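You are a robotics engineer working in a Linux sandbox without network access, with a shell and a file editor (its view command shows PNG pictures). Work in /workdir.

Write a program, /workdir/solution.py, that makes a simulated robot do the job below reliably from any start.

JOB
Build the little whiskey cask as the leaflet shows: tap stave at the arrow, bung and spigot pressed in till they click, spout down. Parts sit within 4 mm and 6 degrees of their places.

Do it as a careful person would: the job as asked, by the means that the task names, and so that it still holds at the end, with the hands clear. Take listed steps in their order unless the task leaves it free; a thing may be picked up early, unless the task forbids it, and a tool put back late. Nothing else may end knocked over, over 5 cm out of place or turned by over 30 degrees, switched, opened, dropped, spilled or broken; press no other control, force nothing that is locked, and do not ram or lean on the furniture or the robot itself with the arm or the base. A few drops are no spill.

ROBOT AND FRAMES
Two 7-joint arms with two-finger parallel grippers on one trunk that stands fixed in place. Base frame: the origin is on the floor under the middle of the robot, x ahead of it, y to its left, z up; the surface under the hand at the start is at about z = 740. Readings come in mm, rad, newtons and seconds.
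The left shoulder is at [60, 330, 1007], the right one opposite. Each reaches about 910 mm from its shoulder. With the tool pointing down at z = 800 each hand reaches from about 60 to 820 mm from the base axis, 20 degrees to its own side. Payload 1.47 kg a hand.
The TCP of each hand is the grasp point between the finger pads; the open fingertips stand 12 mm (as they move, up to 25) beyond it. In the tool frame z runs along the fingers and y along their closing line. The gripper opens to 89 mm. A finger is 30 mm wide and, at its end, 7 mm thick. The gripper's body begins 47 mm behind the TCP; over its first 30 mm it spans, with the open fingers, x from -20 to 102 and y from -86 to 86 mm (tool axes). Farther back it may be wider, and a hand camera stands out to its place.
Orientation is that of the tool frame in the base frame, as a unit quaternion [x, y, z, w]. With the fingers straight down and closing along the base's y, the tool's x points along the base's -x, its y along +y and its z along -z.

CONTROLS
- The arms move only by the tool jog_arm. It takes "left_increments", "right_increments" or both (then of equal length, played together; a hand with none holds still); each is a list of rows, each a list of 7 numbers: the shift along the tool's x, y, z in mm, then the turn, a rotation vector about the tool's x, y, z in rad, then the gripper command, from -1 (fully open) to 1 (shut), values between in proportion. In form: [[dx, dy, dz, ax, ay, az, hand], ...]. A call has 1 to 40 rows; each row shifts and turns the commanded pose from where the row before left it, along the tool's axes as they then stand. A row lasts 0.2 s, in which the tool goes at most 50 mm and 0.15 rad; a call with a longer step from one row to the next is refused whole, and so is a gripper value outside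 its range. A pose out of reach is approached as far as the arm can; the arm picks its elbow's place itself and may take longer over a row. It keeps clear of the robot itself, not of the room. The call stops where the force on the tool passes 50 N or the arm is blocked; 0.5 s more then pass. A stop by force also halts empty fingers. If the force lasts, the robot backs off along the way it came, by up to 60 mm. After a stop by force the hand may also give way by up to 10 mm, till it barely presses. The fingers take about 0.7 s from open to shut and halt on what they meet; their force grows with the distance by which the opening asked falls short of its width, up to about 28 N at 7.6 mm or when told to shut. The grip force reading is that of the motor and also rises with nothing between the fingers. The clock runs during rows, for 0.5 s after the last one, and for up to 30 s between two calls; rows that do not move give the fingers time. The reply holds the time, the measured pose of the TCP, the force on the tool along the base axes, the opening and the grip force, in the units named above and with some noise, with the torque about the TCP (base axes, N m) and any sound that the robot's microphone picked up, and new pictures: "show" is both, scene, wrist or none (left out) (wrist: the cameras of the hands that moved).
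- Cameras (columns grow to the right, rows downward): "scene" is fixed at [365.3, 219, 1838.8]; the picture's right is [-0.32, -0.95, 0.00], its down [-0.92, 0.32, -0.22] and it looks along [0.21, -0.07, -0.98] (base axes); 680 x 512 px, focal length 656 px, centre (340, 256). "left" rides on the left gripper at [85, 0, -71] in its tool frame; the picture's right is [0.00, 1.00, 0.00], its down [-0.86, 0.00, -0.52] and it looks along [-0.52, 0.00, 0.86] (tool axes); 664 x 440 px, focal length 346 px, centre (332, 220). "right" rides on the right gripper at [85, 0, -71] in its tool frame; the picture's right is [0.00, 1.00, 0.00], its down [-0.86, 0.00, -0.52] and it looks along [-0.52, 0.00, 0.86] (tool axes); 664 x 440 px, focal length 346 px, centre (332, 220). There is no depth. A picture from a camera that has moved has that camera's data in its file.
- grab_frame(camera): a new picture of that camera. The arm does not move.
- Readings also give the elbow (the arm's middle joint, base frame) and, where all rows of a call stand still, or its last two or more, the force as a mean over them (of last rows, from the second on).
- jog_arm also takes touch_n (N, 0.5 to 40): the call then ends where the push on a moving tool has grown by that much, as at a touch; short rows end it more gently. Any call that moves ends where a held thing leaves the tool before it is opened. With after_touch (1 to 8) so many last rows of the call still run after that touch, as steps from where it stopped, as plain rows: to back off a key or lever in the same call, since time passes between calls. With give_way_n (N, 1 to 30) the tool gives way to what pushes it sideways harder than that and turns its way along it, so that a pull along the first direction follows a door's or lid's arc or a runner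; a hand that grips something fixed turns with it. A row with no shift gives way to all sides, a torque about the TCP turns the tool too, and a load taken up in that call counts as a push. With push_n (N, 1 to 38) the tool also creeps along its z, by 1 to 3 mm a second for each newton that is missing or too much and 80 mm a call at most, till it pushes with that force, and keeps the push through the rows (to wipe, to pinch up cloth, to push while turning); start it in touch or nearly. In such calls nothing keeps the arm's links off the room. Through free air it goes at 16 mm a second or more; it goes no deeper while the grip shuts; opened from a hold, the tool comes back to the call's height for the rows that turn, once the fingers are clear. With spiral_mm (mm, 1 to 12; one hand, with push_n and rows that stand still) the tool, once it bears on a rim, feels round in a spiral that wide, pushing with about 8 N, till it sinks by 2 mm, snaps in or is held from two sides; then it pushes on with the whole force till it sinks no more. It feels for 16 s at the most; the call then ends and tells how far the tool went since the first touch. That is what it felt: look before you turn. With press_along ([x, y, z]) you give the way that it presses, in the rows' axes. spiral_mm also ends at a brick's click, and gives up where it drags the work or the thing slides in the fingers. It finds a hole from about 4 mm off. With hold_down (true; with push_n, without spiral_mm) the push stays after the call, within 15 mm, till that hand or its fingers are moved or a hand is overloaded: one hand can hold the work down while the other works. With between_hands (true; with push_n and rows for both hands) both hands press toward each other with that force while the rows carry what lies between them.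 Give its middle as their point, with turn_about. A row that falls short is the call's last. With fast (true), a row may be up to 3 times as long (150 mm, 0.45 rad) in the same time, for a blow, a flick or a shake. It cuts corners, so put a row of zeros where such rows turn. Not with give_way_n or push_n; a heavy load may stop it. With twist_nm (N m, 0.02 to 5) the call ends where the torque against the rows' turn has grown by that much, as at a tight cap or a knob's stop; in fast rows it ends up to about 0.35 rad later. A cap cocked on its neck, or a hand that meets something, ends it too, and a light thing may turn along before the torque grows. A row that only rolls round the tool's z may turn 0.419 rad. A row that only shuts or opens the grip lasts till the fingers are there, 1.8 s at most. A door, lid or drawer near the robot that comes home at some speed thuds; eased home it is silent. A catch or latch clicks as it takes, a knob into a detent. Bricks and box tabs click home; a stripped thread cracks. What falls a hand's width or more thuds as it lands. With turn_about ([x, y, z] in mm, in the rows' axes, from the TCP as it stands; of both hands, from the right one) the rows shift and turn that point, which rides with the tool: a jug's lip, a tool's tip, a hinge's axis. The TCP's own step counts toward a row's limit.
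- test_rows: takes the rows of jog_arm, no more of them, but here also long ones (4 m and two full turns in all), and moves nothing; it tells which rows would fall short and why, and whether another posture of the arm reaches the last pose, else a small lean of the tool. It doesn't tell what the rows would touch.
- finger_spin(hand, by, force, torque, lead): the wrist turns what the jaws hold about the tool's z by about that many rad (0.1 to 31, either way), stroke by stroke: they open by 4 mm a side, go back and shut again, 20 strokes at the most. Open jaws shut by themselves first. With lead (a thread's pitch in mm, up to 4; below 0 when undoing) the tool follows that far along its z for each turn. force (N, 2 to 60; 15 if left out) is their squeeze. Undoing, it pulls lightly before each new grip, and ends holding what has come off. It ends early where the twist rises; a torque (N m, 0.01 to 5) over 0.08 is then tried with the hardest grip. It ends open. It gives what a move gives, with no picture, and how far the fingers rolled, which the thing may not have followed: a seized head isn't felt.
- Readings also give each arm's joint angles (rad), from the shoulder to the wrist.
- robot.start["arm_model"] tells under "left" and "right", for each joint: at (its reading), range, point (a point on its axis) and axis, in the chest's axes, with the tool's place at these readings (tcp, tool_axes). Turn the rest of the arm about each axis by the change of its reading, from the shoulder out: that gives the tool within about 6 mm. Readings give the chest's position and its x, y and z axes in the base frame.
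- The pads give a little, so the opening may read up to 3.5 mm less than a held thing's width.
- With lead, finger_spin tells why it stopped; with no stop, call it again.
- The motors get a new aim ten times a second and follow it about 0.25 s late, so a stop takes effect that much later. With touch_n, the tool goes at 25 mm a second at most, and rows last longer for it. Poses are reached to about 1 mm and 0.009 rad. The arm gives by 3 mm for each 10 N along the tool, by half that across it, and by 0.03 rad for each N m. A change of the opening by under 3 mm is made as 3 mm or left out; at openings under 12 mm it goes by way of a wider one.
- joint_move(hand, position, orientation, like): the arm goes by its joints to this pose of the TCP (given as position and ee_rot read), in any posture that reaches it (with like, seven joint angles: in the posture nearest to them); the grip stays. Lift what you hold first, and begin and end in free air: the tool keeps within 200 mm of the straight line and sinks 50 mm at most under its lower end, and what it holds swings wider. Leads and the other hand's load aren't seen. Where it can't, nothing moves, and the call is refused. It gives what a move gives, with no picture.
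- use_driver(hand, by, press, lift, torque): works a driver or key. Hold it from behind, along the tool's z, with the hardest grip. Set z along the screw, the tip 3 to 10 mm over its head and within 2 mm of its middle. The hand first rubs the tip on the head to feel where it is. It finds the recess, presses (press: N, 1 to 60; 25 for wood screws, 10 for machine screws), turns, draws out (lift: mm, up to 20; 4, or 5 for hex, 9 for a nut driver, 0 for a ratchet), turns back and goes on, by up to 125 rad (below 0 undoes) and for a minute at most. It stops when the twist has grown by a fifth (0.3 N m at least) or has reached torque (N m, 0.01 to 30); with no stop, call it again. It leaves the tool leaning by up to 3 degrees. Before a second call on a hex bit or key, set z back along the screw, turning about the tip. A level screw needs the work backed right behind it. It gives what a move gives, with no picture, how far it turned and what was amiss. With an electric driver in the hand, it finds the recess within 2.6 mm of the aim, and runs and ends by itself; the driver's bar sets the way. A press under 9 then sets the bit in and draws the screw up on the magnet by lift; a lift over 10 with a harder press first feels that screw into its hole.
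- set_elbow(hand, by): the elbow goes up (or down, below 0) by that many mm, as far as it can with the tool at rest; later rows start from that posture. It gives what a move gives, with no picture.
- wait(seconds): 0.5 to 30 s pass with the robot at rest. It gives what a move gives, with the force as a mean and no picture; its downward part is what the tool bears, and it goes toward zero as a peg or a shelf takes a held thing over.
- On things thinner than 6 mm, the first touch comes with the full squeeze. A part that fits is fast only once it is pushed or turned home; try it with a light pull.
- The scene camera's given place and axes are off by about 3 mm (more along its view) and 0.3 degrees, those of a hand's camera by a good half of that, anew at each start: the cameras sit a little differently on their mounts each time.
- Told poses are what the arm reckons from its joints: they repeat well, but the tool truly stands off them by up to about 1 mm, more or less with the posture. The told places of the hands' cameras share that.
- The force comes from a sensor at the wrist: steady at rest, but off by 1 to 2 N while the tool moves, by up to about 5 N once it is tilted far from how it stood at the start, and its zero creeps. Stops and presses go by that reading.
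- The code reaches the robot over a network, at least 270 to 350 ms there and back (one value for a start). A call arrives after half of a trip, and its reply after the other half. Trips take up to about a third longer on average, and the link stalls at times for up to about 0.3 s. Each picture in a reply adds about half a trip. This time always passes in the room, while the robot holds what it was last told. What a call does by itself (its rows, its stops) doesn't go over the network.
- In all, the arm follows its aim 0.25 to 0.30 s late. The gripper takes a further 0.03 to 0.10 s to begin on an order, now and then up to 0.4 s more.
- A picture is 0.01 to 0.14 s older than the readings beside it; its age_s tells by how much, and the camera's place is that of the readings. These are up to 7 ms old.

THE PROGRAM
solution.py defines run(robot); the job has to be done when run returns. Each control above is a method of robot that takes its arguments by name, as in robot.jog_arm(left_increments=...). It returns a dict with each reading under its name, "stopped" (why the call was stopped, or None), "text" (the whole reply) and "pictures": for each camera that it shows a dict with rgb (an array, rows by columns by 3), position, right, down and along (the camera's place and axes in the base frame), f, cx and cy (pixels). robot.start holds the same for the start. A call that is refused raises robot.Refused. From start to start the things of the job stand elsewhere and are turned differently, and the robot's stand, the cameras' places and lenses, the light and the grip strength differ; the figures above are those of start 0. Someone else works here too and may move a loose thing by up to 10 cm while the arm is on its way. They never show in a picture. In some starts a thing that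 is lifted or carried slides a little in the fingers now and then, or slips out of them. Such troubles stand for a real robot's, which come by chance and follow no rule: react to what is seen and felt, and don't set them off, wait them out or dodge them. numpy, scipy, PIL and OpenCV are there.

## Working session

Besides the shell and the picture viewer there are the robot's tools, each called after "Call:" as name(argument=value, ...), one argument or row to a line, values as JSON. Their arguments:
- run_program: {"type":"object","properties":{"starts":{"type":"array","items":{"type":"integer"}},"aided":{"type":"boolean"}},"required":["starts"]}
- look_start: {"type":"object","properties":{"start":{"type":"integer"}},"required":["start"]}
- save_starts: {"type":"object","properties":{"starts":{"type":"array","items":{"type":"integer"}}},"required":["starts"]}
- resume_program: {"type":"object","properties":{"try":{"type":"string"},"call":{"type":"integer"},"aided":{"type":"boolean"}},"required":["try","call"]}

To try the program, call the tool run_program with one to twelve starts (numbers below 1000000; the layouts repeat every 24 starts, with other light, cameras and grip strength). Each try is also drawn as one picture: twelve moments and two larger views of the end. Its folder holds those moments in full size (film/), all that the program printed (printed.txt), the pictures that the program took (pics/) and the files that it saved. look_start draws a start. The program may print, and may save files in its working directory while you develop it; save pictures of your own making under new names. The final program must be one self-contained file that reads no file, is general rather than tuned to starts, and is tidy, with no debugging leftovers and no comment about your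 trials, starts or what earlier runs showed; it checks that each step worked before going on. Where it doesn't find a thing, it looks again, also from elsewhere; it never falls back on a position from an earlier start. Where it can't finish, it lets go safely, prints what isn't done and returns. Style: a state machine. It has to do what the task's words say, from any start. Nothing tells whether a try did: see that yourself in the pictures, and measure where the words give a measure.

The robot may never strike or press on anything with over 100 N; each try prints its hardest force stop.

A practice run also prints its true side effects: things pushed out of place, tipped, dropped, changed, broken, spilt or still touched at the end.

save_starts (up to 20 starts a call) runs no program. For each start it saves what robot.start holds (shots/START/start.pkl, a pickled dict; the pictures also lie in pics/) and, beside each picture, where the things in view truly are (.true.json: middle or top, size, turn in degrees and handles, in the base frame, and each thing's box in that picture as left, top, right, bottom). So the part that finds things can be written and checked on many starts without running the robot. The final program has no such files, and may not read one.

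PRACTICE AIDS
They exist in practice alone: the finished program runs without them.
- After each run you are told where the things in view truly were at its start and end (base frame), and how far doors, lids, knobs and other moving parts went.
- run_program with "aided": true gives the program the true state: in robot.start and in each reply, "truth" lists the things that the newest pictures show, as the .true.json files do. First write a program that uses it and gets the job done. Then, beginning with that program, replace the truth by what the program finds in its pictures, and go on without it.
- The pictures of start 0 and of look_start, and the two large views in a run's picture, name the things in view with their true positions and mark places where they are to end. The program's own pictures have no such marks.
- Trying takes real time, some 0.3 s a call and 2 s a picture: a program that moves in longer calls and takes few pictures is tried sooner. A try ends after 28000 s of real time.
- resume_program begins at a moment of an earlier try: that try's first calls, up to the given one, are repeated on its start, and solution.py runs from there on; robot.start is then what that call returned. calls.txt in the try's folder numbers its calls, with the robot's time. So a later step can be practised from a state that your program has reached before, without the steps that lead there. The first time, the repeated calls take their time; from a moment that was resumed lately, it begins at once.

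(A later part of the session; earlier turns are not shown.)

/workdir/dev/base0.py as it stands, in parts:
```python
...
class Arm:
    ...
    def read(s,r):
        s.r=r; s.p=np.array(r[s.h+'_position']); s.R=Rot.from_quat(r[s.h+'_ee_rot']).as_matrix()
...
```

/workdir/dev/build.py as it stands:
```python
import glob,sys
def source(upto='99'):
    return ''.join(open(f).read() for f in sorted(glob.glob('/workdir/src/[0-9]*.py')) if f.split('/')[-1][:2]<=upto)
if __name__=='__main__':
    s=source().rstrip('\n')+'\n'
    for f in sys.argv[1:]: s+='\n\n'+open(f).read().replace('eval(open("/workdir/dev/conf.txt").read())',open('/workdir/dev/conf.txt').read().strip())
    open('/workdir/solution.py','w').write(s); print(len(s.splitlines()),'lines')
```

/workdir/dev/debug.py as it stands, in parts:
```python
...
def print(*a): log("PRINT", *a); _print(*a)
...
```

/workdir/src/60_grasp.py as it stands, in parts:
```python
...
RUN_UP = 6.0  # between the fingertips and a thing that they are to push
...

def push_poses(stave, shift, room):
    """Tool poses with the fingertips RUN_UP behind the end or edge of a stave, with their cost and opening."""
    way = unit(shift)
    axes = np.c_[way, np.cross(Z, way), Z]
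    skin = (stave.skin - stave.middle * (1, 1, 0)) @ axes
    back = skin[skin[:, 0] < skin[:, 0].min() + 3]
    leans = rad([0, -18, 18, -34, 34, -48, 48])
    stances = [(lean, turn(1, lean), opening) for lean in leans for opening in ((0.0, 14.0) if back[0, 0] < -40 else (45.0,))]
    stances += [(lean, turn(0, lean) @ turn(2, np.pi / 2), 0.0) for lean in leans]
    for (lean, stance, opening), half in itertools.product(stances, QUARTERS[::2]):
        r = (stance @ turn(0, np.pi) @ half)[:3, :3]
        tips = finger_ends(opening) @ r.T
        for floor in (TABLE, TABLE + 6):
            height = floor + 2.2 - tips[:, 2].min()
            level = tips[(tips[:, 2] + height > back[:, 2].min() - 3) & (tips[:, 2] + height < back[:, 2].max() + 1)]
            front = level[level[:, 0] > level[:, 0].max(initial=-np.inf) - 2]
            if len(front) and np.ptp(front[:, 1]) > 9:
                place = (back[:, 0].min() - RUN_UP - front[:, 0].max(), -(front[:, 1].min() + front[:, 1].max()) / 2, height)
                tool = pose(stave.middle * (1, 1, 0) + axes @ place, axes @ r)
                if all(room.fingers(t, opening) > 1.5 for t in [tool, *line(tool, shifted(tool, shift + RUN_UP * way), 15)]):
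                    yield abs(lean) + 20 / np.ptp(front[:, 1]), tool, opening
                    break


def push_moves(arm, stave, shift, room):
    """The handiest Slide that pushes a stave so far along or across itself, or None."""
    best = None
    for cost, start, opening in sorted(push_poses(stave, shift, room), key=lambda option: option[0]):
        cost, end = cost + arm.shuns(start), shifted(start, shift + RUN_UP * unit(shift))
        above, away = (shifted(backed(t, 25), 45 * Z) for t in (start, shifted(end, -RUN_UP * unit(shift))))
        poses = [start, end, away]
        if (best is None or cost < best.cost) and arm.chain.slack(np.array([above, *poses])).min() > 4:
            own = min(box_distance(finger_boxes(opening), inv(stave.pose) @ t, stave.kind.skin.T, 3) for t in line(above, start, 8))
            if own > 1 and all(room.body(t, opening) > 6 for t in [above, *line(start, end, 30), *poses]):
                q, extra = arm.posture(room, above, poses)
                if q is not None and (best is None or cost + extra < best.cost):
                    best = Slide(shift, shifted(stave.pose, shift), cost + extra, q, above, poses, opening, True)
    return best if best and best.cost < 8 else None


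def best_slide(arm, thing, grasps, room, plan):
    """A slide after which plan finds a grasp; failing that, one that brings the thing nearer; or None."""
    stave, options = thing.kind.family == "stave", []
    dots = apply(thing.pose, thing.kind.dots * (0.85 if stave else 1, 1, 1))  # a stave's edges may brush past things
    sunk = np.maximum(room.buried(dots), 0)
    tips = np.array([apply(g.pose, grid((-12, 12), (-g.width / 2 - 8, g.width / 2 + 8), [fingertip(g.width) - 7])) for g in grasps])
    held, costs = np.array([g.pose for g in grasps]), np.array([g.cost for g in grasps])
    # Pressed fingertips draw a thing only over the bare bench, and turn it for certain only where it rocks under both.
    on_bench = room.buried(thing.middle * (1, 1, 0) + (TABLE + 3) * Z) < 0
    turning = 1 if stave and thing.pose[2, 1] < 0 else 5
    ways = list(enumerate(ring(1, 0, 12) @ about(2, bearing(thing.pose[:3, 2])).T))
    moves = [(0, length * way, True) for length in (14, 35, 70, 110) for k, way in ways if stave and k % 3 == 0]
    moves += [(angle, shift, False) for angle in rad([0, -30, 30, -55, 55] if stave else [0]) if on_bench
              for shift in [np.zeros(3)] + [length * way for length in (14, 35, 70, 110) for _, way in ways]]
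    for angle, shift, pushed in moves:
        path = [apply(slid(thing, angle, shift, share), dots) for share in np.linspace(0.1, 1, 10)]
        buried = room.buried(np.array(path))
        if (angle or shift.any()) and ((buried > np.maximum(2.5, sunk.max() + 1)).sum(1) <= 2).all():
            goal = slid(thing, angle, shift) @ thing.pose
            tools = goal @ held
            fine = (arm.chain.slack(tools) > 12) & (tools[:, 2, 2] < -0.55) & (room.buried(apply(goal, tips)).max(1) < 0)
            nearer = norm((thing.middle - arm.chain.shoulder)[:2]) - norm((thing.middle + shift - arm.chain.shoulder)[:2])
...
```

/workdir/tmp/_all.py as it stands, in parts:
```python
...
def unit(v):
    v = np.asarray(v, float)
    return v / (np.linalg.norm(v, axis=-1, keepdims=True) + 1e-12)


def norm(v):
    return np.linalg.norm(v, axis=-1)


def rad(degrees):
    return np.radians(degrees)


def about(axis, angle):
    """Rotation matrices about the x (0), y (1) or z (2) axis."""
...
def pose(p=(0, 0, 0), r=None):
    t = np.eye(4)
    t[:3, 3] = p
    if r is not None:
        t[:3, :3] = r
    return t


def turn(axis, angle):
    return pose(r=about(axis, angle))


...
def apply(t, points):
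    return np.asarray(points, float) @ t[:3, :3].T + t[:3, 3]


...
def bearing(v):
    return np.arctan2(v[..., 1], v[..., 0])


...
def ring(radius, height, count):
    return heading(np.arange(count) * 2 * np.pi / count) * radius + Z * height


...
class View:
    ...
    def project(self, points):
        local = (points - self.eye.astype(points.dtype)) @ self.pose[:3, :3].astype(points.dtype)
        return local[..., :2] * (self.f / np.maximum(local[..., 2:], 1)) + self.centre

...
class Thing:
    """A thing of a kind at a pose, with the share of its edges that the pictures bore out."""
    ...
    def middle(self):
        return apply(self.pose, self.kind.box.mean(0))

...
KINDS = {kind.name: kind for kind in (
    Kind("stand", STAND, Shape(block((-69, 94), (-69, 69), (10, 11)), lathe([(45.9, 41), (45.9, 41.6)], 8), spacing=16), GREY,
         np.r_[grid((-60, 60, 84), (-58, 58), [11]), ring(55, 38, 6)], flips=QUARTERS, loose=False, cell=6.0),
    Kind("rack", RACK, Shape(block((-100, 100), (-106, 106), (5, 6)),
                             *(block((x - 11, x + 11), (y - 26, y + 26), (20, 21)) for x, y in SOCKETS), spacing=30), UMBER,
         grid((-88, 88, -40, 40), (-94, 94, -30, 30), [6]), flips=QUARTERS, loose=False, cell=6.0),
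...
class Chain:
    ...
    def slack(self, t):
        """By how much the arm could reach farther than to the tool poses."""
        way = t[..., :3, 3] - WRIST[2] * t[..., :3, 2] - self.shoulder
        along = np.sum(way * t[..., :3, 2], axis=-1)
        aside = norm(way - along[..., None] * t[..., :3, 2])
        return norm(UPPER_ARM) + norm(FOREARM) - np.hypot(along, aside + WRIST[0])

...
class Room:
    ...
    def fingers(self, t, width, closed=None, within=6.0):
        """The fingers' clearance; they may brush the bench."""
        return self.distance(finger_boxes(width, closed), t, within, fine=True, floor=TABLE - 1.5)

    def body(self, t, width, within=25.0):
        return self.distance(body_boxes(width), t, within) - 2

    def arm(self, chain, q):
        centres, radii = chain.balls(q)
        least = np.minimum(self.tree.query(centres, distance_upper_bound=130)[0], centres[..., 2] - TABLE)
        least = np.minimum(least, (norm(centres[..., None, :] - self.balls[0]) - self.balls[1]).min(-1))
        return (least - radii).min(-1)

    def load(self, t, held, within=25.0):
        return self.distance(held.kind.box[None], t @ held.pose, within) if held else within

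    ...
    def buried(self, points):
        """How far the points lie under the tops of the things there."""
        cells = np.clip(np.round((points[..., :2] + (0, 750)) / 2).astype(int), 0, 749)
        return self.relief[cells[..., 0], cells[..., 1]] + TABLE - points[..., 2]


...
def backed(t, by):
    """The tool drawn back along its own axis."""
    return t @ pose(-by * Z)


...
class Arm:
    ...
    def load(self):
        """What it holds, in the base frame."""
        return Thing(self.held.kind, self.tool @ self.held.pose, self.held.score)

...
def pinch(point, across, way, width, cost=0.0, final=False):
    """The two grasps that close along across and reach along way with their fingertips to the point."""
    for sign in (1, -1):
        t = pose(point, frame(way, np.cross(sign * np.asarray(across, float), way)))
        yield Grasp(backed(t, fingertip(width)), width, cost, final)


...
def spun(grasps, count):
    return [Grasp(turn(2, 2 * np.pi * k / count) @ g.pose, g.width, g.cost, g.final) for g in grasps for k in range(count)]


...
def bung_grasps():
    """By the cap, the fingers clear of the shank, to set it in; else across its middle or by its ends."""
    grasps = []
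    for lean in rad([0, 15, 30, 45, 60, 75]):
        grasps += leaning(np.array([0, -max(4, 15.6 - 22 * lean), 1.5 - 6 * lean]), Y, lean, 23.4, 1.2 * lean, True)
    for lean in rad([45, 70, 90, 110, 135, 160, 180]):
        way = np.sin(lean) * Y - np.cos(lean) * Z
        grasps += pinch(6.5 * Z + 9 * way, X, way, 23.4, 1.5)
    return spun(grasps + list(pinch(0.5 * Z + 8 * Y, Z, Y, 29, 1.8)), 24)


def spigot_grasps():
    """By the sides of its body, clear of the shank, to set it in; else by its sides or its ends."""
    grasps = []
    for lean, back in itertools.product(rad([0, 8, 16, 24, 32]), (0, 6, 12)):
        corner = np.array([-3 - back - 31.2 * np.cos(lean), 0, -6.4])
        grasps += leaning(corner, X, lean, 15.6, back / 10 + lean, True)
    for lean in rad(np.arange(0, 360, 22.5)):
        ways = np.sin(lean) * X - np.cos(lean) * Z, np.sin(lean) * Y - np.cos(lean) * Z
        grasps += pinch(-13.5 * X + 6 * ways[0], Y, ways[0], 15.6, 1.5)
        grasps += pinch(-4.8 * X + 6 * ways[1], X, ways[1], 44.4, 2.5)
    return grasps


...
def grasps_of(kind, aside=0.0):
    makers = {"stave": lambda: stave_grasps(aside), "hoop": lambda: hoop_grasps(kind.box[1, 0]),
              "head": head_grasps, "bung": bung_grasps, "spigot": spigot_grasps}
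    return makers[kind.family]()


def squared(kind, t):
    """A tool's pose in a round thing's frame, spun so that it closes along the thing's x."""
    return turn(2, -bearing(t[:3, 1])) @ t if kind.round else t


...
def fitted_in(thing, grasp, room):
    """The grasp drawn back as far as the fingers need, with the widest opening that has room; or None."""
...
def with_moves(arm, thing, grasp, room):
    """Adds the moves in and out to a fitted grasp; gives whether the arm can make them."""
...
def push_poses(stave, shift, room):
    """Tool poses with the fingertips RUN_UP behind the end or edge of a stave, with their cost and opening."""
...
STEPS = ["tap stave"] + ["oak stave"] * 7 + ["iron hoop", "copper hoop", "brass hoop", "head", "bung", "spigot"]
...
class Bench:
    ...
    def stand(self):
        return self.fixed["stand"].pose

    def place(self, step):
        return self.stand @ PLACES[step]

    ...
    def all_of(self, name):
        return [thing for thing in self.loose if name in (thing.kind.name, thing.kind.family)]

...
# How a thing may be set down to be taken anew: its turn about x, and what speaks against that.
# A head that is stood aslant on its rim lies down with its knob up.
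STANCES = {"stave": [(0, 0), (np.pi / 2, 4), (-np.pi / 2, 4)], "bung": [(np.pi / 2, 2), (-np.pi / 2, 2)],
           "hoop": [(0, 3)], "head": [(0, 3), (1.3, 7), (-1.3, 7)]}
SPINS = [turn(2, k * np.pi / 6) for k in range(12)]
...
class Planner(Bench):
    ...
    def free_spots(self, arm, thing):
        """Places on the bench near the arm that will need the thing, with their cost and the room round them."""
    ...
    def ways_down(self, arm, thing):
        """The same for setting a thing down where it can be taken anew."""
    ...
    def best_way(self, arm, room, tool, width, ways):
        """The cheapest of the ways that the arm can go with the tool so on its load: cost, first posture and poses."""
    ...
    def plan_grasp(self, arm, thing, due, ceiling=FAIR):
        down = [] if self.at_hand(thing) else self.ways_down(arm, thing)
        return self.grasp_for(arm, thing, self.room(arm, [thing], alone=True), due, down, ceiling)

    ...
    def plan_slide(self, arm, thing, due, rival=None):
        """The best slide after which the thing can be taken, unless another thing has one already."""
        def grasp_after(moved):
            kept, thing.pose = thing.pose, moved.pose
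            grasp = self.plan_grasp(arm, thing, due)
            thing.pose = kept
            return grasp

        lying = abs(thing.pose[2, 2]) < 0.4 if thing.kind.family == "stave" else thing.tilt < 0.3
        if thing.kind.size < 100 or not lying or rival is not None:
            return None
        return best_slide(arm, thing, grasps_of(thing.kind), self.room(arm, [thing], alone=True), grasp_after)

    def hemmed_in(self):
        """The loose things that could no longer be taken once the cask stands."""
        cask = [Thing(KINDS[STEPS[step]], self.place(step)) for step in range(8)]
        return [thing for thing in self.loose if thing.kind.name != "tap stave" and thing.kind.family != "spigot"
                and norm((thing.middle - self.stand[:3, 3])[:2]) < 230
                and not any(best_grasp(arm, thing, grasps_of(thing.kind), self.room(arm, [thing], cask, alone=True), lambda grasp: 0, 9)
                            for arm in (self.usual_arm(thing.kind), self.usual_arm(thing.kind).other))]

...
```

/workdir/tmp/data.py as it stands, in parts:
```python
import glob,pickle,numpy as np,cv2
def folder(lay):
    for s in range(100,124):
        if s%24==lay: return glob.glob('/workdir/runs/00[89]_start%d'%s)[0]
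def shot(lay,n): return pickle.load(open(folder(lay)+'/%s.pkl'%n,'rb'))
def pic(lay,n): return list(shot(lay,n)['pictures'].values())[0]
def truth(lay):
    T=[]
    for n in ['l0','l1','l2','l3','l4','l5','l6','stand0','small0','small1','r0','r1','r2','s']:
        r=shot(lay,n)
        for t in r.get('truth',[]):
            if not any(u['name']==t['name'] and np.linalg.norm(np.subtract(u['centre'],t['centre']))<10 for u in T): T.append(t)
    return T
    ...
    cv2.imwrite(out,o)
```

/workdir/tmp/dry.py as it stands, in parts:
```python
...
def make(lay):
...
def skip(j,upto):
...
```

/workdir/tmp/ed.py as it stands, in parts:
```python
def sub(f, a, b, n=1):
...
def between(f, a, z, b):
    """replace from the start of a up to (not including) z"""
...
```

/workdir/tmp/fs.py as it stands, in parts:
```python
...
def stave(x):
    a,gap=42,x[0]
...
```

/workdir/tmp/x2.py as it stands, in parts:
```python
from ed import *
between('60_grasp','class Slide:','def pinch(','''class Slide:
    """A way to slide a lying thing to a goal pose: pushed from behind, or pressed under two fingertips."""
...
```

```bash
cd /workdir; cat tmp/top.py | head -30; cat tmp/lib.py; for r in 022_start318 021_start265 021_start303; do grep -h "END" runs/$r/log.txt; tail -1 runs/$r/calls.txt; ls runs/$r/v*.pkl | wc -l; done; ls runs; df -h /workdir | tail -1
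```

```text
from plan0 import *
def topview(j,x0=330,x1=1010,y0=-20,y1=640,sc=0.72,mark=()):
    im=np.full((int((x1-x0)*sc),int((y1-y0)*sc),3),235,np.uint8)
    P=lambda p:np.stack([(y1-p[...,1])*sc,(x1-p[...,0])*sc],-1)
    Q=[]
    for t in j.things:
        c={'oak stave':(60,120,190),'tap stave':(40,180,230),'rack':(90,90,90),'stand':(130,110,100),'leaflet':(255,255,255)}.get(t.kind.name,(120,160,120))
        if t in mark: c=(60,60,230)
        for q in t.quads:
            n=unit(np.cross(q[2]-q[0],q[3]-q[1]))
            if n[2]>0: Q.append((q[:,2].mean() if t.kind.loose else q[:,2].min()-3,q,np.array(c)*(0.55+0.45*abs(n@unit([.4,.3,.8])))))
    for z,q,c in sorted(Q,key=lambda a:a[0]): cv2.fillConvexPoly(im,np.round(P(q)*4).astype(np.int32),c.tolist(),cv2.LINE_AA,2)
    cv2.circle(im,tuple(P(np.array([60,330.])).astype(int).tolist()),int(715*sc),(0,0,255),1)
    return im
if __name__=='__main__':
    ims=[]
    for lay in map(int,sys.argv[1:]):
        j=make(lay);im=topview(j,sc=0.55);cv2.putText(im,'%d (%d)'%(lay,len(j.all_of('stave'))),(5,20),0,.6,(0,0,0),2);ims.append(im)
    tile(ims,4)
import sys,time,pickle,glob
sys.path.insert(0,'/workdir/dev')
import build
open('/workdir/tmp/_all.py','w').write(build.source())
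from _all import *
from data import *
np.set_printoptions(precision=2,suppress=True,linewidth=170)
def draw(v,rgb,items,sc=2,gam=0.7,crop=None,screens=None):
    im=cv2.resize((255*(rgb[...,::-1]/255.)**gam).astype(np.uint8),None,fx=sc,fy=sc,interpolation=cv2.INTER_CUBIC);U=[]
    cols=[(0,255,0),(255,0,255),(255,255,0),(0,0,255),(255,0,0),(0,255,255),(255,255,255),(128,255,128)]
    for n,(shape,t) in enumerate(items):
        k,w=v.shown_edges(shape,t,screens);P=apply(t,shape.points[k]);T=shape.tangents[k]@t[:3,:3].T*0.8
        a=(v.project(P-T)+.5)*sc-.5;b=(v.project(P+T)+.5)*sc-.5;U.append(a)
        for p,q in zip(a,b): cv2.line(im,tuple(np.round(p*8).astype(int).tolist()),tuple(np.round(q*8).astype(int).tolist()),cols[n%8],1,cv2.LINE_AA,3)
    if crop is not None and len(np.concatenate(U)):
        U=np.concatenate(U);lo=np.maximum(U.min(0)-crop,0).astype(int);hi=(U.max(0)+crop).astype(int);im=im[lo[1]:hi[1],lo[0]:hi[0]]
    return im
def shape_fit(make,x0,obs,sig,its=6,slack=FREE):
    """obs: list of (views,t); fits shape parameters with a free pose for each"""
    x=np.array(x0,float);T=[t for _,t in obs]
    for it in range(its):
        S=make(x);H=np.diag(1/np.square(sig));g=H@(np.array(x0)-x);sc=[]
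        D=[]
        for j in range(len(x)):
            y=x.copy();y[j]+=1e-3;S2=make(y);D.append((S2.points-S.points)/1e-3 if S2.points.shape==S.points.shape else S.points*0)
        D=np.array(D)
        for i,(views,_) in enumerate(obs):
            T[i],s,_=fit(S,T[i],views,slack=slack,reaches=(4,3,2,1.5) if it==0 else (1.5,1));sc.append(s);A=[];B=[];W=[]
            for v in views:
                sh=v.shown_edges(S,T[i])
                if not len(sh[0]): continue
                J,m,w=v.pulls(S,T[i],sh,2 if it<its-2 else 1.2);A.append(np.c_[np.einsum('jnk,nk->nj',D[:,sh[0]]@T[i][:3,:3].T,J[:,:3]),J]);B.append(m);W.append(w/(1+(m/1.)**2))
            A,B,W=map(np.concatenate,(A,B,W));h=A.T*W@A;b=A.T*W@B;n=len(x);h[n:,n:]+=np.diag(1/np.square(slack))
            K=h[:n,n:]@np.linalg.inv(h[n:,n:]);H=H+h[:n,:n]-K@h[n:,:n];g=g+b[:n]-K@b[n:]
        x+=np.linalg.solve(H,g)
    print(x,'\n sd',np.sqrt(np.diag(np.linalg.inv(H))),'\n score',np.array(sc));return x,T
CAM=pose([85,0,-71],frame(np.array([-0.5175,0,0.8557]),Y))
def toolof(c): return pose(c['position'],frame(c['along'],np.array(c['right'],float)))@inv(CAM)
FING=Shape(block((-17,17),(44,60),(-60,13)),block((-17,17),(-60,-44),(-60,13)))
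def load(f): return list(pickle.load(open('/workdir/runs/'+f+'.pkl','rb'))['pictures'].values())[0]
def mk(c,mount=np.eye(4)): 
    v=View(c,mount,screens=[FING.placed(toolof(c))]);v.rgb=c['rgb'];return v
def tr(lay,name): return [t for t in truth(lay) if t['name']==name]
[1177] END done built 14 real 3171
1177 2346.7 s joint_move
377
[908] END done built 14 real 1920
908 1446.7 s joint_move
284
[1037] END done built 14 real 2139
1037 1702.4 s joint_move
329
002_start1
004_start0
005_start0
006_start1
007_start0
007_start1
008_start100
008_start101
008_start102
008_start103
008_start104
008_start105
008_start106
008_start107
008_start108
008_start109
008_start110
008_start111
009_start112
009_start113
009_start114
009_start115
009_start116
009_start117
009_start118
009_start119
009_start120
009_start121
009_start122
009_start123
010_start0
010_start1
010_start2
010_start3
011_start0
011_start1
012_start0
013_start216
013_start217
013_start218
013_start219
014_start216
014_start225
014_start227
014_start231
015_start216
016_start231
017_start231
018_start231
019_start240
019_start249
019_start255
019_start279
020_start241
020_start242
020_start243
020_start244
021_start264
021_start265
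021_start273
021_start303
022_start315
022_start316
022_start317
022_start318
022_start319
022_start320
022_start322
022_start323
/dev/vda        252G  6.9G   75G   9% /
```

```bash
cd /workdir/tmp; cat > stk.py <<'E'
from dry import *
def topview(things,c,half=170,sc=1.9,mark=()):
    n=int(2*half*sc);im=np.full((n,n,3),235,np.uint8)
    P=lambda p:np.stack([(c[1]+half-p[...,1])*sc,(c[0]+half-p[...,0])*sc],-1)
    Q=[]
    for t in things:
        col={'oak stave':(60,120,190),'tap stave':(40,180,230),'rack':(90,90,90),'stand':(130,110,100),'leaflet':(255,255,255),'bung':(40,40,160)}.get(t.kind.name,(120,160,120))
        for q in t.quads:
            nn=unit(np.cross(q[2]-q[0],q[3]-q[1]))
            if nn[2]>0: Q.append((q[:,2].mean() if t.kind.loose else q[:,2].min()-3,q,np.array(col)*(0.55+0.45*abs(nn@unit([.4,.3,.8])))))
    for z,q,col in sorted(Q,key=lambda a:a[0]): cv2.fillConvexPoly(im,np.round(P(q)*4).astype(np.int32),col.tolist(),cv2.LINE_AA,2)
    for y in(330,-330):cv2.circle(im,tuple(P(np.array([60,y*1.])).astype(int).tolist()),int(715*sc),(0,0,255),1)
    return im
if __name__=='__main__':
    ims=[]
    for lay,c in((1,(695,360)),(5,(779,73)),(10,(728,19))):
        T=[Thing(KINDS[n],t) for n,t in pickle.load(open('stuck%d.pkl'%lay,'rb'))]
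        ims.append(topview(T,c,150,1.6))
    cv2.imwrite('a.png',np.hstack(ims))
E
python3 stk.py
```

```text
(no output)
```

View /workdir/tmp/a.png

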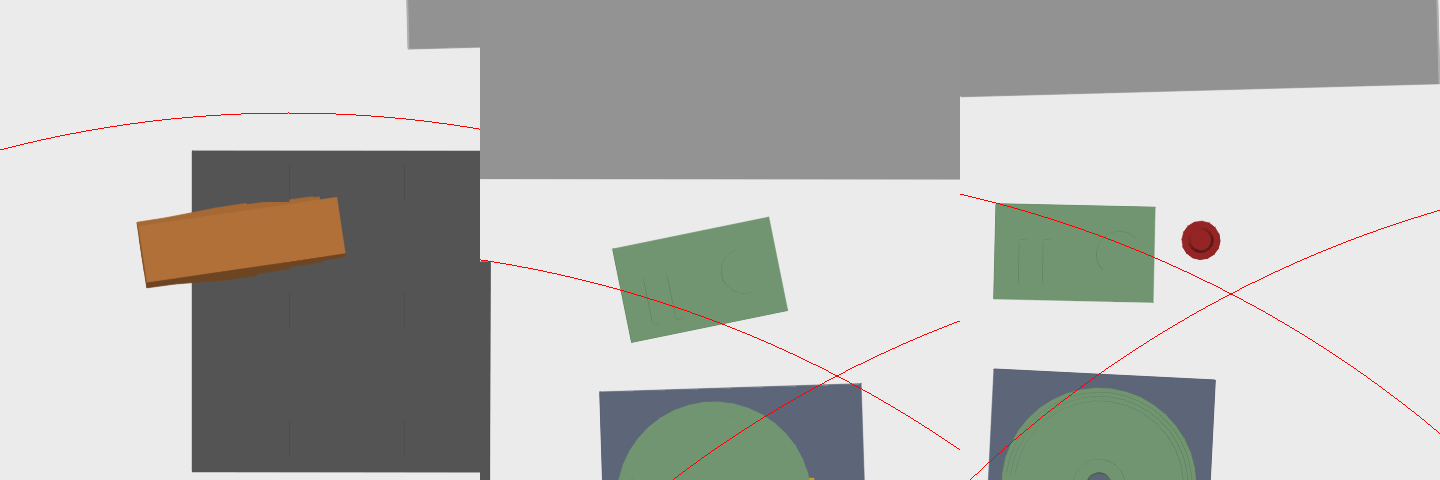

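```bash
cd /workdir/tmp; cat > why.py <<'E'
from dry import *
import collections
def why(j,arm,thing,extra=(),without=()):
    room=j.room(arm,[thing,*without],extra,alone=True);G=grasps_of(thing.kind);C=collections.Counter();best=[]
    for g in G:
        tool=thing.pose@g.pose
        if tool[2,2]>=-0.25: continue
        if arm.chain.slack(tool@pose(-3*Z))<=0: C['reach']+=1;continue
        if room.body(backed(tool,12),g.width+5,5)<=0: C['body']+=1;continue
        f=fitted_in(thing,g,room)
        if f is None: C['fit']+=1;continue
        if not with_moves(arm,thing,f,room): C['moves']+=1;continue
        C['ok']+=1;best.append(round(f.cost,1))
    return dict(C),sorted(best)[:4]
if __name__=='__main__':
  for lay in (5,10):
    j=make(lay);b=j.all_of('bung')[0];print(lay,b.middle,b.pose[:3,2],[(t.kind.name,t.middle.round()) for t in j.things if norm(t.middle-b.middle)<150])
    cask=[Thing(KINDS[STEPS[s]],j.place(s)) for s in range(12)]
    for arm in(j.left,j.right):
        print(' ',arm.side,why(j,arm,b),'| cask',why(j,arm,b,cask),'| no spigot',why(j,arm,b,(),j.all_of('spigot')))
    print('hemmed',[t.kind.name for t in j.hemmed_in()])
E
python3 why.py
```

```text
5 [779.38  73.13 756.08] [-0.11  0.99  0.02] [('holder', array([755.,  86., 754.])), ('spigot', array([751., 110., 774.])), ('bung', array([779.,  73., 756.]))]
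  left ({'body': 66, 'reach': 120, 'fit': 22}, []) | cask ({'body': 76, 'reach': 120, 'fit': 12}, []) | no spigot ({'body': 55, 'reach': 120, 'fit': 33}, [])
  right ({'reach': 172, 'body': 28, 'fit': 8}, []) | cask ({'reach': 172, 'body': 35, 'fit': 1}, []) | no spigot ({'reach': 172, 'body': 27, 'fit': 9}, [])
hemmed ['bung']
10 [728.17  18.78 754.59] [-0.01 -0.   -1.  ] [('holder', array([720.,  98., 754.])), ('copper hoop', array([ 683., -120.,  746.])), ('spigot', array([723., 122., 773.])), ('bung', array([728.,  19., 755.]))]
  left ({'reach': 132, 'body': 32, 'ok': 25, 'fit': 3}, [np.float64(3.4), np.float64(3.5), np.float64(3.5), np.float64(3.6)]) | cask ({'reach': 132, 'body': 41, 'ok': 12, 'fit': 1, 'moves': 6}, [np.float64(3.5), np.float64(3.6), np.float64(3.7), np.float64(3.7)]) | no spigot ({'reach': 132, 'body': 30, 'ok': 26, 'fit': 4}, [np.float64(3.4), np.float64(3.5), np.float64(3.5), np.float64(3.6)])
  right ({'reach': 136, 'body': 28, 'ok': 27, 'fit': 1}, [np.float64(3.3), np.float64(3.3), np.float64(3.4), np.float64(3.4)]) | cask ({'reach': 136, 'body': 36, 'ok': 17, 'moves': 3}, [np.float64(3.3), np.float64(3.3), np.float64(3.4), np.float64(3.6)]) | no spigot ({'reach': 136, 'body': 28, 'ok': 27, 'fit': 1}, [np.float64(3.3), np.float64(3.3), np.float64(3.4), np.float64(3.4)])
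hemmed ['oak stave']
```

```bash
cd /workdir/tmp; cat > w2.py <<'E'
from why import *
from stk import topview
j=make(10);skip(j,12);b=j.all_of('bung')[0]
for arm in (j.left,j.right):
    d=j.ways_down(arm,b);print(arm.side,len(d),j.free_spots(arm,b)[:2]);g=j.plan_grasp(arm,b,True,np.inf);print(g and g.cost)
    room=j.room(arm,[b],alone=True);R=[]
    for g in grasps_of(b.kind):
        tool=b.pose@g.pose
        if tool[2,2]<-.25 and arm.chain.slack(tool)>0:
            f=fitted_in(b,g,room)
            if f and with_moves(arm,b,f,room):
                t=squared(b.kind,f.pose);R.append((round(np.degrees(np.arccos(-t[2,2]))),round(f.width,1),max(round(room.fingers(p[-1]@t,f.width+12,f.width,1),1) for _,p in d if (p[-1]@t)[2,2]<-.2) if any((p[-1]@t)[2,2]<-.2 for _,p in d) else None))
    print(set(R))
j=make(5);b=j.all_of('bung')[0]
im=topview(j.things,b.middle,100,2.5)
import json
print([ (t['name'],t['centre'],t['size'],t.get('yaw')) for t in truth(5) if t['name'] in('bung','brass spigot') or 'holder' in t['name']])
ims=[im]
for n in ('small0','small1'):
    c=pic(5,n);v=mk(c);u=v.project(b.middle).astype(int);p=cv2.getRectSubPix(c['rgb'][...,::-1].copy(),(166,166),tuple(map(float,u)));ims.append(cv2.resize((255*(p/255.)**.6).astype(np.uint8),(500,500),interpolation=cv2.INTER_CUBIC))
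cv2.imwrite('a.png',np.hstack(ims))
E
python3 w2.py
```

```text
left 144 [(array([420., 280.]), np.float64(0.3484884558964325), np.float64(128.96127313937637)), (array([380., 240.]), np.float64(0.4899098121337421), np.float64(136.42699950153153))]
None
{(160, np.float64(23.0), np.float64(-2.9)), (160, np.float64(23.3), np.float64(-3.0)), (160, np.float64(23.3), np.float64(-2.9)), (135, np.float64(22.6), 1), (160, np.float64(23.0), np.float64(-3.0))}
right 144 [(array([400., 100.]), np.float64(0.4245891279201841), np.float64(81.69441460450957)), (array([380.,  40.]), np.float64(0.5693253725200428), np.float64(98.68104502406248))]
None
{(160, np.float64(23.0), np.float64(-2.9)), (160, np.float64(23.3), np.float64(-3.0)), (160, np.float64(23.3), np.float64(-2.9)), (135, np.float64(23.0), 1), (135, np.float64(22.6), 1), (160, np.float64(23.0), np.float64(-3.0))}
[('bung', [782.0, 74.0, 757.0], [24.0, 24.0, 29.0], -173.0), ('brass spigot', [753.0, 111.0, 773.0], [16.0, 47.0, 45.0], -78.0), ('stave holder', [667.0, 325.0, 750.0], [212.0, 200.0, 21.0], -90.0), ('tap holder', [757.0, 87.0, 753.0], [100.0, 60.0, 27.0], -78.0)]
```

View /workdir/tmp/a.png

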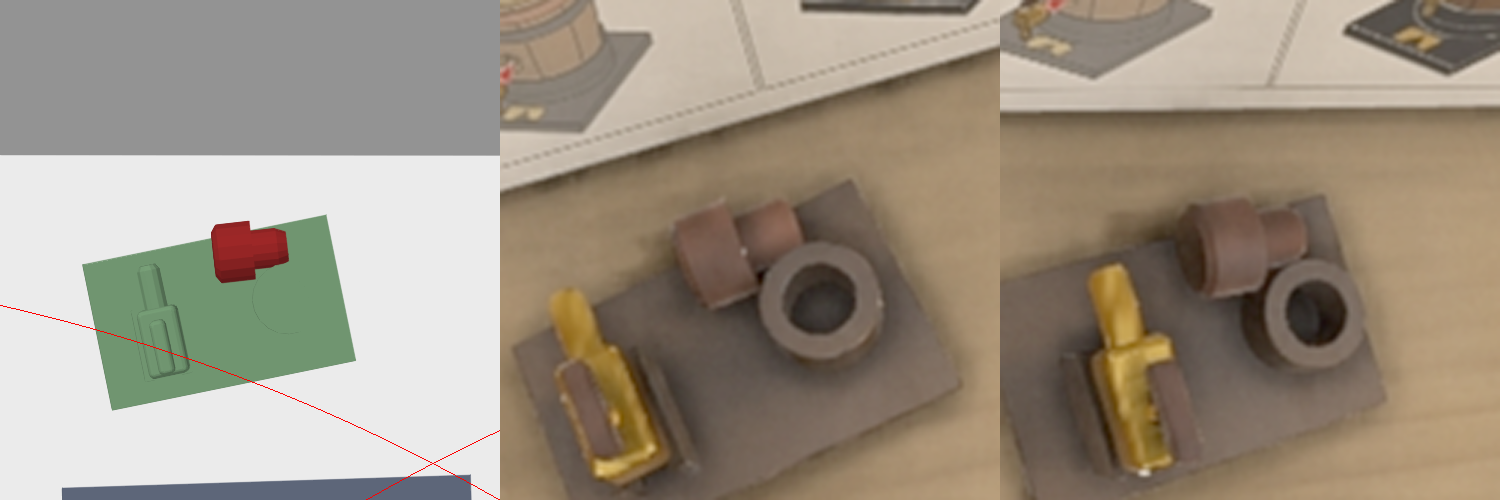

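```bash
cd /workdir/tmp; cat > w2.py <<'E'
from why import *
j=make(10);skip(j,12);b=j.all_of('bung')[0]
arm=j.left
d=j.ways_down(arm,b)
room=j.room(arm,[b],alone=True);R=[]
for g in grasps_of(b.kind):
    tool=b.pose@g.pose
    if tool[2,2]<-.25 and arm.chain.slack(tool)>0:
        f=fitted_in(b,g,room)
        if f and with_moves(arm,b,f,room):
            t=squared(b.kind,f.pose)
            if t[2,2]<.8:
                print(t.round(2)[:3].ravel(),j.best_way(arm,room,t,f.width,d)[0])
                for e,p in d[:24:3]:
                    T=[x@t for x in p];print('   ',T[-1][2,2].round(2),[round(room.body(x,f.width+12,14),1) for x in T],round(room.fingers(T[-1],f.width+12,f.width,1),1))
                break
E
python3 w2.py
```

```text
[ -0.     1.    -0.    -0.    -0.71  -0.    -0.71  19.8   -0.71   0.     0.71 -13.3 ] inf
    -0.71 [12, np.float64(-6.1)] 1
    -0.71 [12, np.float64(-6.1)] 1
    -0.71 [12, np.float64(-6.1)] 1
    -0.71 [12, np.float64(-17.3)] 1
    0.71 [np.float64(-101.8), np.float64(-146.8)] -38.4
    0.71 [np.float64(-101.8), np.float64(-146.8)] -38.4
    0.71 [np.float64(-101.8), np.float64(-146.8)] -38.4
    0.71 [np.float64(-101.8), np.float64(-146.8)] -38.4
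```

```bash
cd /workdir/tmp; python3 - <<'E'
from ed import *
between('60_grasp','    for lean in rad([45, 70, 90, 110, 135, 160, 180]):','\n\ndef spigot_grasps','''    for lean in rad([45, 70, 90, 110, 135, 160, 180]):
        way = np.sin(lean) * Y - np.cos(lean) * Z
        grasps += pinch(6.5 * Z + 9 * way, X, way, 23.4, 1.5)
    for aside in (-10, 10):
        grasps += pinch((0, 9, 6.5 + aside), X, Y, 23.4, 2)
    for aside in (0, -10, 10):
        grasps += pinch((aside, 8, 0.5), Z, Y, 29, 1.8 + abs(aside) / 15)
    return spun(grasps, 24)
''')
sub('75_plan','''# A head that is stood aslant on its rim lies down with its knob up.
STANCES = {"stave": [(0, 0), (np.pi / 2, 4), (-np.pi / 2, 4)], "bung": [(np.pi / 2, 2), (-np.pi / 2, 2)],
           "hoop": [(0, 3)], "head": [(0, 3), (1.3, 7), (-1.3, 7)]}''','''# Stood aslant on its rim, a head lies down with its knob up, and a bung on its side.
STANCES = {"stave": [(0, 0), (np.pi / 2, 4), (-np.pi / 2, 4)], "bung": [(np.pi / 2, 2), (-np.pi / 2, 2), (2.0, 4), (-2.0, 4)],
           "hoop": [(0, 3)], "head": [(0, 3), (1.3, 7), (-1.3, 7)]}''')
E
python3 why.py | cut -c1-260
```

```text
5 [779.38  73.13 756.08] [-0.11  0.99  0.02] [('holder', array([755.,  86., 754.])), ('spigot', array([751., 110., 774.])), ('bung', array([779.,  73., 756.]))]
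  left ({'body': 92, 'reach': 168, 'fit': 36}, []) | cask ({'body': 110, 'reach': 168, 'fit': 18}, []) | no spigot ({'body': 78, 'reach': 168, 'fit': 50}, [])
  right ({'reach': 228, 'body': 54, 'fit': 14}, []) | cask ({'reach': 228, 'body': 67, 'fit': 1}, []) | no spigot ({'reach': 228, 'body': 50, 'fit': 18}, [])
hemmed ['bung']
10 [728.17  18.78 754.59] [-0.01 -0.   -1.  ] [('holder', array([720.,  98., 754.])), ('copper hoop', array([ 683., -120.,  746.])), ('spigot', array([723., 122., 773.])), ('bung', array([728.,  19., 755.]))]
  left ({'reach': 132, 'body': 32, 'ok': 25, 'fit': 3}, [np.float64(3.4), np.float64(3.5), np.float64(3.5), np.float64(3.6)]) | cask ({'reach': 132, 'body': 41, 'ok': 12, 'fit': 1, 'moves': 6}, [np.float64(3.5), np.float64(3.6), np.float64(3.7), np.float64(3.7
  right ({'reach': 136, 'body': 28, 'ok': 27, 'fit': 1}, [np.float64(3.3), np.float64(3.3), np.float64(3.4), np.float64(3.4)]) | cask ({'reach': 136, 'body': 36, 'ok': 17, 'moves': 3}, [np.float64(3.3), np.float64(3.3), np.float64(3.4), np.float64(3.6)]) | no 
hemmed ['oak stave']
```

```bash
cd /workdir/tmp; cat > w2.py <<'E'
from why import *
j=make(5);b=j.all_of('bung')[0];arm=j.left;print(j.fixed['leaflet'].pose[:3,3],j.stand[:3,3])
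room=j.room(arm,[b],alone=True);R=[]
for g in grasps_of(b.kind):
    tool=b.pose@g.pose
    if tool[2,2]<-.25 and arm.chain.slack(tool@pose(-3*Z))>0 and room.body(backed(tool,12),g.width+5,5)>0:
        print(g.width,g.cost,'at',tool[:3,3].round(),'z',tool[:3,2].round(1),'x',tool[:3,0].round(1),'slack %.0f'%arm.chain.slack(tool),'fing',[round(float(room.fingers(backed(tool,by),g.width+5,g.width-2)),1) for by in(0,3,6,9,12)],'body %.0f'%room.body(tool,g.width+5))
E
python3 w2.py | cut -c1-200 | head -40
```

```text
[913.66  58.89 740.  ] [617.43  77.03 740.  ]
23.4 0.6283185307179585 at [776. 100. 759.] z [ 0.2 -0.8 -0.5] x [-0.2 -0.5  0.8] slack 47 fing [-9.9, -9.9, -8.0, -7.1, -7.1] body -4
23.4 0.9424777960769379 at [777.  98. 767.] z [ 0.1 -0.7 -0.7] x [ 0.1 -0.7  0.7] slack 20 fing [-9.6, -8.4, -8.1, -7.8, -7.2] body -6
23.4 1.256637061435917 at [773.  93. 774.] z [ 0.3 -0.5 -0.8] x [-0.  -0.9  0.5] slack 61 fing [-7.8, -8.1, -9.2, -9.6, -9.8] body -10
23.4 1.256637061435917 at [777.  93. 774.] z [ 0.1 -0.5 -0.9] x [ 0.1 -0.9  0.5] slack 10 fing [-6.7, -6.7, -6.7, -6.5, -4.6] body -3
23.4 1.256637061435917 at [773.  93. 774.] z [ 0.3 -0.5 -0.8] x [ 0.   0.9 -0.5] slack 61 fing [-7.8, -8.1, -9.2, -9.6, -9.8] body -10
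23.4 1.256637061435917 at [777.  93. 774.] z [ 0.1 -0.5 -0.9] x [-0.1  0.9 -0.5] slack 10 fing [-6.7, -6.7, -6.7, -6.5, -4.6] body -3
23.4 1.5707963267948966 at [766.  86. 777.] z [ 0.5 -0.2 -0.8] x [-0.  -1.   0.2] slack 96 fing [-5.1, -5.1, -4.8, -4.5, -2.9] body -5
23.4 1.5707963267948966 at [772.  87. 780.] z [ 0.3 -0.2 -0.9] x [ 0.  -1.   0.2] slack 49 fing [-4.9, -4.9, -2.8, -0.4, -0.4] body -3
23.4 1.5707963267948966 at [766.  86. 777.] z [ 0.5 -0.2 -0.8] x [ 0.   1.  -0.2] slack 96 fing [-5.1, -5.1, -4.8, -4.5, -2.9] body -5
23.4 1.5707963267948966 at [772.  87. 780.] z [ 0.3 -0.2 -0.9] x [-0.   1.  -0.2] slack 49 fing [-4.9, -4.9, -2.8, -0.4, -0.4] body -3
23.4 1.5 at [777.  90. 768.] z [ 0.1 -0.7 -0.7] x [ 0.1 -0.7  0.7] slack 18 fing [-9.6, -8.2, -7.8, -8.6, -8.5] body -11
23.4 1.5 at [771.  78. 770.] z [ 0.5  0.1 -0.9] x [-0.1  1.   0. ] slack 68 fing [-5.2, -5.2, -5.2, -5.2, -5.2] body 7
23.4 1.5 at [775.  78. 772.] z [ 0.3  0.  -1. ] x [-0.1  1.   0. ] slack 20 fing [-5.2, -5.2, -5.2, -5.2, -5.1] body 10
23.4 1.5 at [771.  78. 770.] z [ 0.5  0.1 -0.9] x [ 0.1 -1.  -0. ] slack 68 fing [-5.2, -5.2, -5.2, -5.2, -5.2] body 7
23.4 1.5 at [775.  78. 772.] z [ 0.3  0.  -1. ] x [ 0.1 -1.  -0. ] slack 20 fing [-5.2, -5.2, -5.2, -5.2, -5.1] body 10
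23.4 1.5 at [769.  72. 767.] z [ 0.6  0.4 -0.7] x [-0.3  0.9  0.3] slack 51 fing [-7.3, -7.2, -7.2, -7.2, -7.2] body 0
23.4 1.5 at [772.  73. 769.] z [ 0.4  0.4 -0.8] x [-0.3  0.9  0.3] slack 18 fing [-7.2, -7.2, -7.2, -7.1, -6.9] body 15
23.4 1.5 at [769.  72. 767.] z [ 0.6  0.4 -0.7] x [ 0.3 -0.9 -0.3] slack 51 fing [-7.3, -7.2, -7.2, -7.2, -7.2] body 0
23.4 1.5 at [772.  73. 769.] z [ 0.4  0.4 -0.8] x [ 0.3 -0.9 -0.3] slack 18 fing [-7.2, -7.2, -7.2, -7.1, -6.9] body 15
23.4 2 at [772.  68. 770.] z [ 0.5  0.1 -0.9] x [-0.1  1.   0. ] slack 63 fing [-7.0, -7.0, -7.0, -7.0, -6.8] body 15
23.4 2 at [776.  68. 771.] z [ 0.3  0.  -1. ] x [-0.1  1.   0. ] slack 15 fing [-7.0, -7.0, -5.9, -5.2, -5.2] body 19
23.4 2 at [772.  68. 770.] z [ 0.5  0.1 -0.9] x [ 0.1 -1.  -0. ] slack 63 fing [-7.0, -7.0, -7.0, -7.0, -6.8] body 15
23.4 2 at [776.  68. 771.] z [ 0.3  0.  -1. ] x [ 0.1 -1.  -0. ] slack 15 fing [-7.0, -7.0, -5.9, -5.2, -5.2] body 19
23.4 2 at [770.  88. 770.] z [ 0.5  0.1 -0.9] x [-0.1  1.   0. ] slack 73 fing [-5.2, -3.4, -1.5, -1.1, -1.1] body -2
23.4 2 at [774.  88. 772.] z [ 0.3  0.  -1. ] x [-0.1  1.   0. ] slack 25 fing [-2.5, -0.9, -0.9, -0.9, -0.9] body 2
23.4 2 at [770.  88. 770.] z [ 0.5  0.1 -0.9] x [ 0.1 -1.  -0. ] slack 73 fing [-5.2, -3.4, -1.5, -1.1, -1.1] body -2
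23.4 2 at [774.  88. 772.] z [ 0.3  0.  -1. ] x [ 0.1 -1.  -0. ] slack 25 fing [-2.5, -0.9, -0.9, -0.9, -0.9] body 2
29 1.8 at [775.  72. 772.] z [ 0.3  0.  -1. ] x [-1.  -0.1 -0.3] slack 17 fing [-5.0, -5.0, -5.0, -5.0, -4.8] body 0
29 1.8 at [771.  72. 771.] z [ 0.5  0.1 -0.9] x [0.9 0.1 0.5] slack 65 fing [-5.1, -5.1, -5.1, -5.1, -5.1] body -6
29 1.8 at [775.  72. 772.] z [ 0.3  0.  -1. ] x [1.  0.1 0.3] slack 17 fing [-5.0, -5.0, -5.0, -5.0, -4.8] body 0
29 2.466666666666667 at [766.  71. 770.] z [ 0.3  0.  -1. ] x [-1.  -0.1 -0.3] slack 26 fing [-6.9, -5.8, -5.1, -5.1, -5.1] body -3
29 2.466666666666667 at [766.  71. 770.] z [ 0.3  0.  -1. ] x [1.  0.1 0.3] slack 26 fing [-6.9, -5.8, -5.1, -5.1, -5.1] body -3
29 2.466666666666667 at [780.  73. 776.] z [ 0.5  0.1 -0.9] x [-0.9 -0.1 -0.5] slack 58 fing [-2.2, -2.2, -2.2, -2.2, -2.2] body -8
29 2.466666666666667 at [785.  73. 775.] z [ 0.3  0.  -1. ] x [-1.  -0.1 -0.3] slack 9 fing [-0.2, -0.2, -0.2, -0.2, -0.2] body 6
29 2.466666666666667 at [780.  73. 776.] z [ 0.5  0.1 -0.9] x [0.9 0.1 0.5] slack 58 fing [-2.2, -2.2, -2.2, -2.2, -2.2] body -2
29 2.466666666666667 at [785.  73. 775.] z [ 0.3  0.  -1. ] x [1.  0.1 0.3] slack 9 fing [-0.2, -0.2, -0.2, -0.2, -0.2] body 6
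```

```bash
cd /workdir/tmp; python3 - <<'E'
from ed import *
sub('60_grasp','''    for aside in (0, -10, 10):
        grasps += pinch((aside, 8, 0.5), Z, Y, 29, 1.8 + abs(aside) / 15)''','''    for aside in (0, -8, 8, -13, 13):
        grasps += pinch((aside, 8, 0.5), Z, Y, 29, 1.8 + abs(aside) / 10)''')
E
cat > w2.py <<'E'
from why import *
import _all
j=make(5);b=j.all_of('bung')[0];print(why(j,j.left,b))
j=make(1);T=[Thing(KINDS[n],t) for n,t in pickle.load(open('stuck1.pkl','rb'))]
j.loose=[t for t in T if t.kind.loose and norm((t.middle-j.stand[:3,3])[:2])>70];j.built={k:Thing(KINDS[STEPS[k]],j.place(k)) for k in range(7)}
s=j.all_of('stave')[0];print(s.pose[:3].round(2),j.fixed['rack'].pose[:3].round(2),j.stand[:3,3]);arm=j.left
print(why(j,arm,s));room=j.room(arm,[s],alone=True)
old=_all.push_moves
def pm(arm,th,shift,room):
    r=old(arm,th,shift,room);print('push',shift.round(),len(list(push_poses(th,shift,room))),r and r.cost);return r
_all.push_moves=pm
print(j.plan_slide(arm,s,True))
dots=apply(s.pose,s.kind.dots*(.85,1,1));print('sunk',room.buried(dots).max())
for sg in(1,-1):
    w=unit(s.pose[:3,2]*(1,1,0))*sg;print(w,[(int((room.buried(dots+w*l)>2.5).sum()),round(room.buried(dots+w*l).max(),1)) for l in(5,14,25,35,50,70)])
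E
python3 w2.py | cut -c1-200 | head -40
```

```text
({'body': 107, 'reach': 192, 'fit': 39, 'ok': 2}, [np.float64(5.7), np.float64(5.7)])
[[ -0.99  -0.06   0.14 694.94]
 [ -0.15   0.06  -0.99 359.66]
 [  0.05  -1.    -0.07 753.84]] [[  1.     0.     0.   650.71]
 [ -0.     1.     0.   284.05]
 [ -0.    -0.     1.   740.  ]] [605.58  59.05 740.  ]
({'body': 73, 'reach': 8, 'fit': 91, 'moves': 4}, [])
push [35.  5.  0.] 0 None
push [-14.  -2.   0.] 0 None
push [14.  2.  0.] 0 None
push [-2. 14.  0.] 0 None
push [-69. -10.   0.] 0 None
push [ 10. -69.   0.] 0 None
push [  16. -109.    0.] 0 None
push [-35.  -5.   0.] 0 None
push [  2. -14.   0.] 0 None
push [  5. -35.   0.] 0 None
push [69. 10.  0.] 0 None
push [109.  16.   0.] 0 None
None
sunk 32.61811137662289
[ 0.15 -0.99 -0.  ] [(18, np.float64(29.4)), (12, np.float64(9.1)), (19, np.float64(10.9)), (29, np.float64(11.6)), (33, np.float64(12.8)), (22, np.float64(13.8))]
[-0.15  0.99  0.  ] [(38, np.float64(32.9)), (66, np.float64(33.2)), (85, np.float64(36.3)), (87, np.float64(38.1)), (96, np.float64(41.1)), (107, np.float64(41.0))]
```

```bash
cd /workdir/tmp; python3 - <<'E'
from ed import *
between('60_grasp','def push_poses(stave, shift, room):','    stances += [(lean, turn(0, lean)','''def push_poses(thing, shift, room):
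    """Tool poses with the fingertips RUN_UP behind the end or edge of a thing, with their cost and opening."""
    way, under = unit(shift), thing.middle * (1, 1, 0)
    axes = np.c_[way, np.cross(Z, way), Z]
    skin = (thing.skin - under) @ axes
    back = skin[skin[:, 0] < skin[:, 0].min() + 3]
    leans = rad([0, -18, 18, -34, 34, -48, 48])
    stances = [(lean, turn(1, lean), opening) for lean in leans for opening in ((45.0,) if np.ptp(skin[:, 1]) > 80 else (0.0, 14.0))]
''')
sub('60_grasp','tool = pose(stave.middle * (1, 1, 0) + axes @ place, axes @ r)','tool = pose(under + axes @ place, axes @ r)')
s=open('/workdir/src/60_grasp.py').read();i=s.index('def push_moves');k=s.index('def best_slide')
b=s[i:k].replace('pushes a stave','pushes a thing').replace('stave','thing');open('/workdir/src/60_grasp.py','w').write(s[:i]+b+s[k:])
sub('60_grasp','''    stave, options = thing.kind.family == "stave", []''','''    stave, small, options = thing.kind.family == "stave", thing.kind.size < 100, []''')
sub('60_grasp','''    ways = list(enumerate(ring(1, 0, 12) @ about(2, bearing(thing.pose[:3, 2])).T))
    moves = [(0, length * way, True) for length in (14, 35, 70, 110) for k, way in ways if stave and k % 3 == 0]
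    moves += [(angle, shift, False) for angle in rad([0, -30, 30, -55, 55] if stave else [0]) if on_bench
              for shift in [np.zeros(3)] + [length * way for length in (14, 35, 70, 110) for _, way in ways]]''','''    ways = ring(1, 0, 12) @ about(2, bearing(thing.pose[:3, 0 if thing.kind.family == "spigot" else 2])).T
    moves = [(0, length * way, True) for length in (14, 35, 70, 110) for way in ways[::3] if stave or small]
    moves += [(angle, shift, False) for angle in rad([0, -30, 30, -55, 55] if stave else [0]) if on_bench and not small
              for shift in [np.zeros(3)] + [length * way for length in (14, 35, 70, 110) for way in ways]]''')
sub('75_plan','''        if thing.kind.size < 100 or not lying or rival is not None:
            return None''','''        if not (lying or thing.kind.size < 100) or rival is not None:
            return None''')
E
cat > w2.py <<'E'
from why import *
j=make(5);b=j.all_of('bung')[0];t0=time.time();s=j.plan_slide(j.left,b,False);print(s and (s.shift,s.cost,s.opening),time.time()-t0)
E
python3 w2.py; (python3 dry.py 0 14 5 > dryA.txt &  python3 dry.py 0 14 10 > dryB.txt; wait); cat dryA.txt dryB.txt
```

```text
None 0.3046388626098633
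 5 !1.7 ~3.9 !1.9 ~4.8 !2.0 ~4.5 !1.6 ~5.3 !1.5 ~7.0 !1.7 ~9.7 ~4.4 !1.8 - Rho!1.4 Rho!1.5 Rho!1.4 Rhe!1.9 bu~8.2 bu!4.3 sp~4.4 sp!2.3 [set_spigot: the right hand can't get at the cask ] 107s 404 calls
10 !1.7 !1.6 !1.7 ~4.9 !1.7 ~8.0 !1.7 ~5.9 !1.9 ~8.4 ~4.6 !2.1 P0.9 ~11.5 ~4.8 !1.7 Rho!1.4 Rho!1.5 Rho!1.5 Rhe!3.3 bu~8.2 bu!5.3 sp~3.9 sp!2.0 108s 444 calls
```

```bash
cd /workdir/tmp; cat dryA.txt dryB.txt; grep -n "small" ../src/60_grasp.py | head
```

```text
 5 !1.7 ~3.9 !1.9 ~4.8 !2.0 ~4.5 !1.6 ~5.3 !1.5 ~7.0 !1.7 ~9.7 ~4.4 !1.8 - Rho!1.4 Rho!1.5 Rho!1.4 Rhe!1.9 bu~8.2 bu!4.3 sp~4.4 sp!2.3 [set_spigot: the right hand can't get at the cask ] 107s 404 calls
10 !1.7 !1.6 !1.7 ~4.9 !1.7 ~8.0 !1.7 ~5.9 !1.9 ~8.4 ~4.6 !2.1 P0.9 ~11.5 ~4.8 !1.7 Rho!1.4 Rho!1.5 Rho!1.5 Rhe!3.3 bu~8.2 bu!5.3 sp~3.9 sp!2.0 108s 444 calls
338:    stave, small, options = thing.kind.family == "stave", thing.kind.size < 100, []
347:    moves = [(0, length * way, True) for length in (14, 35, 70, 110) for way in ways[::3] if stave or small]
348:    moves += [(angle, shift, False) for angle in rad([0, -30, 30, -55, 55] if stave else [0]) if on_bench and not small
```

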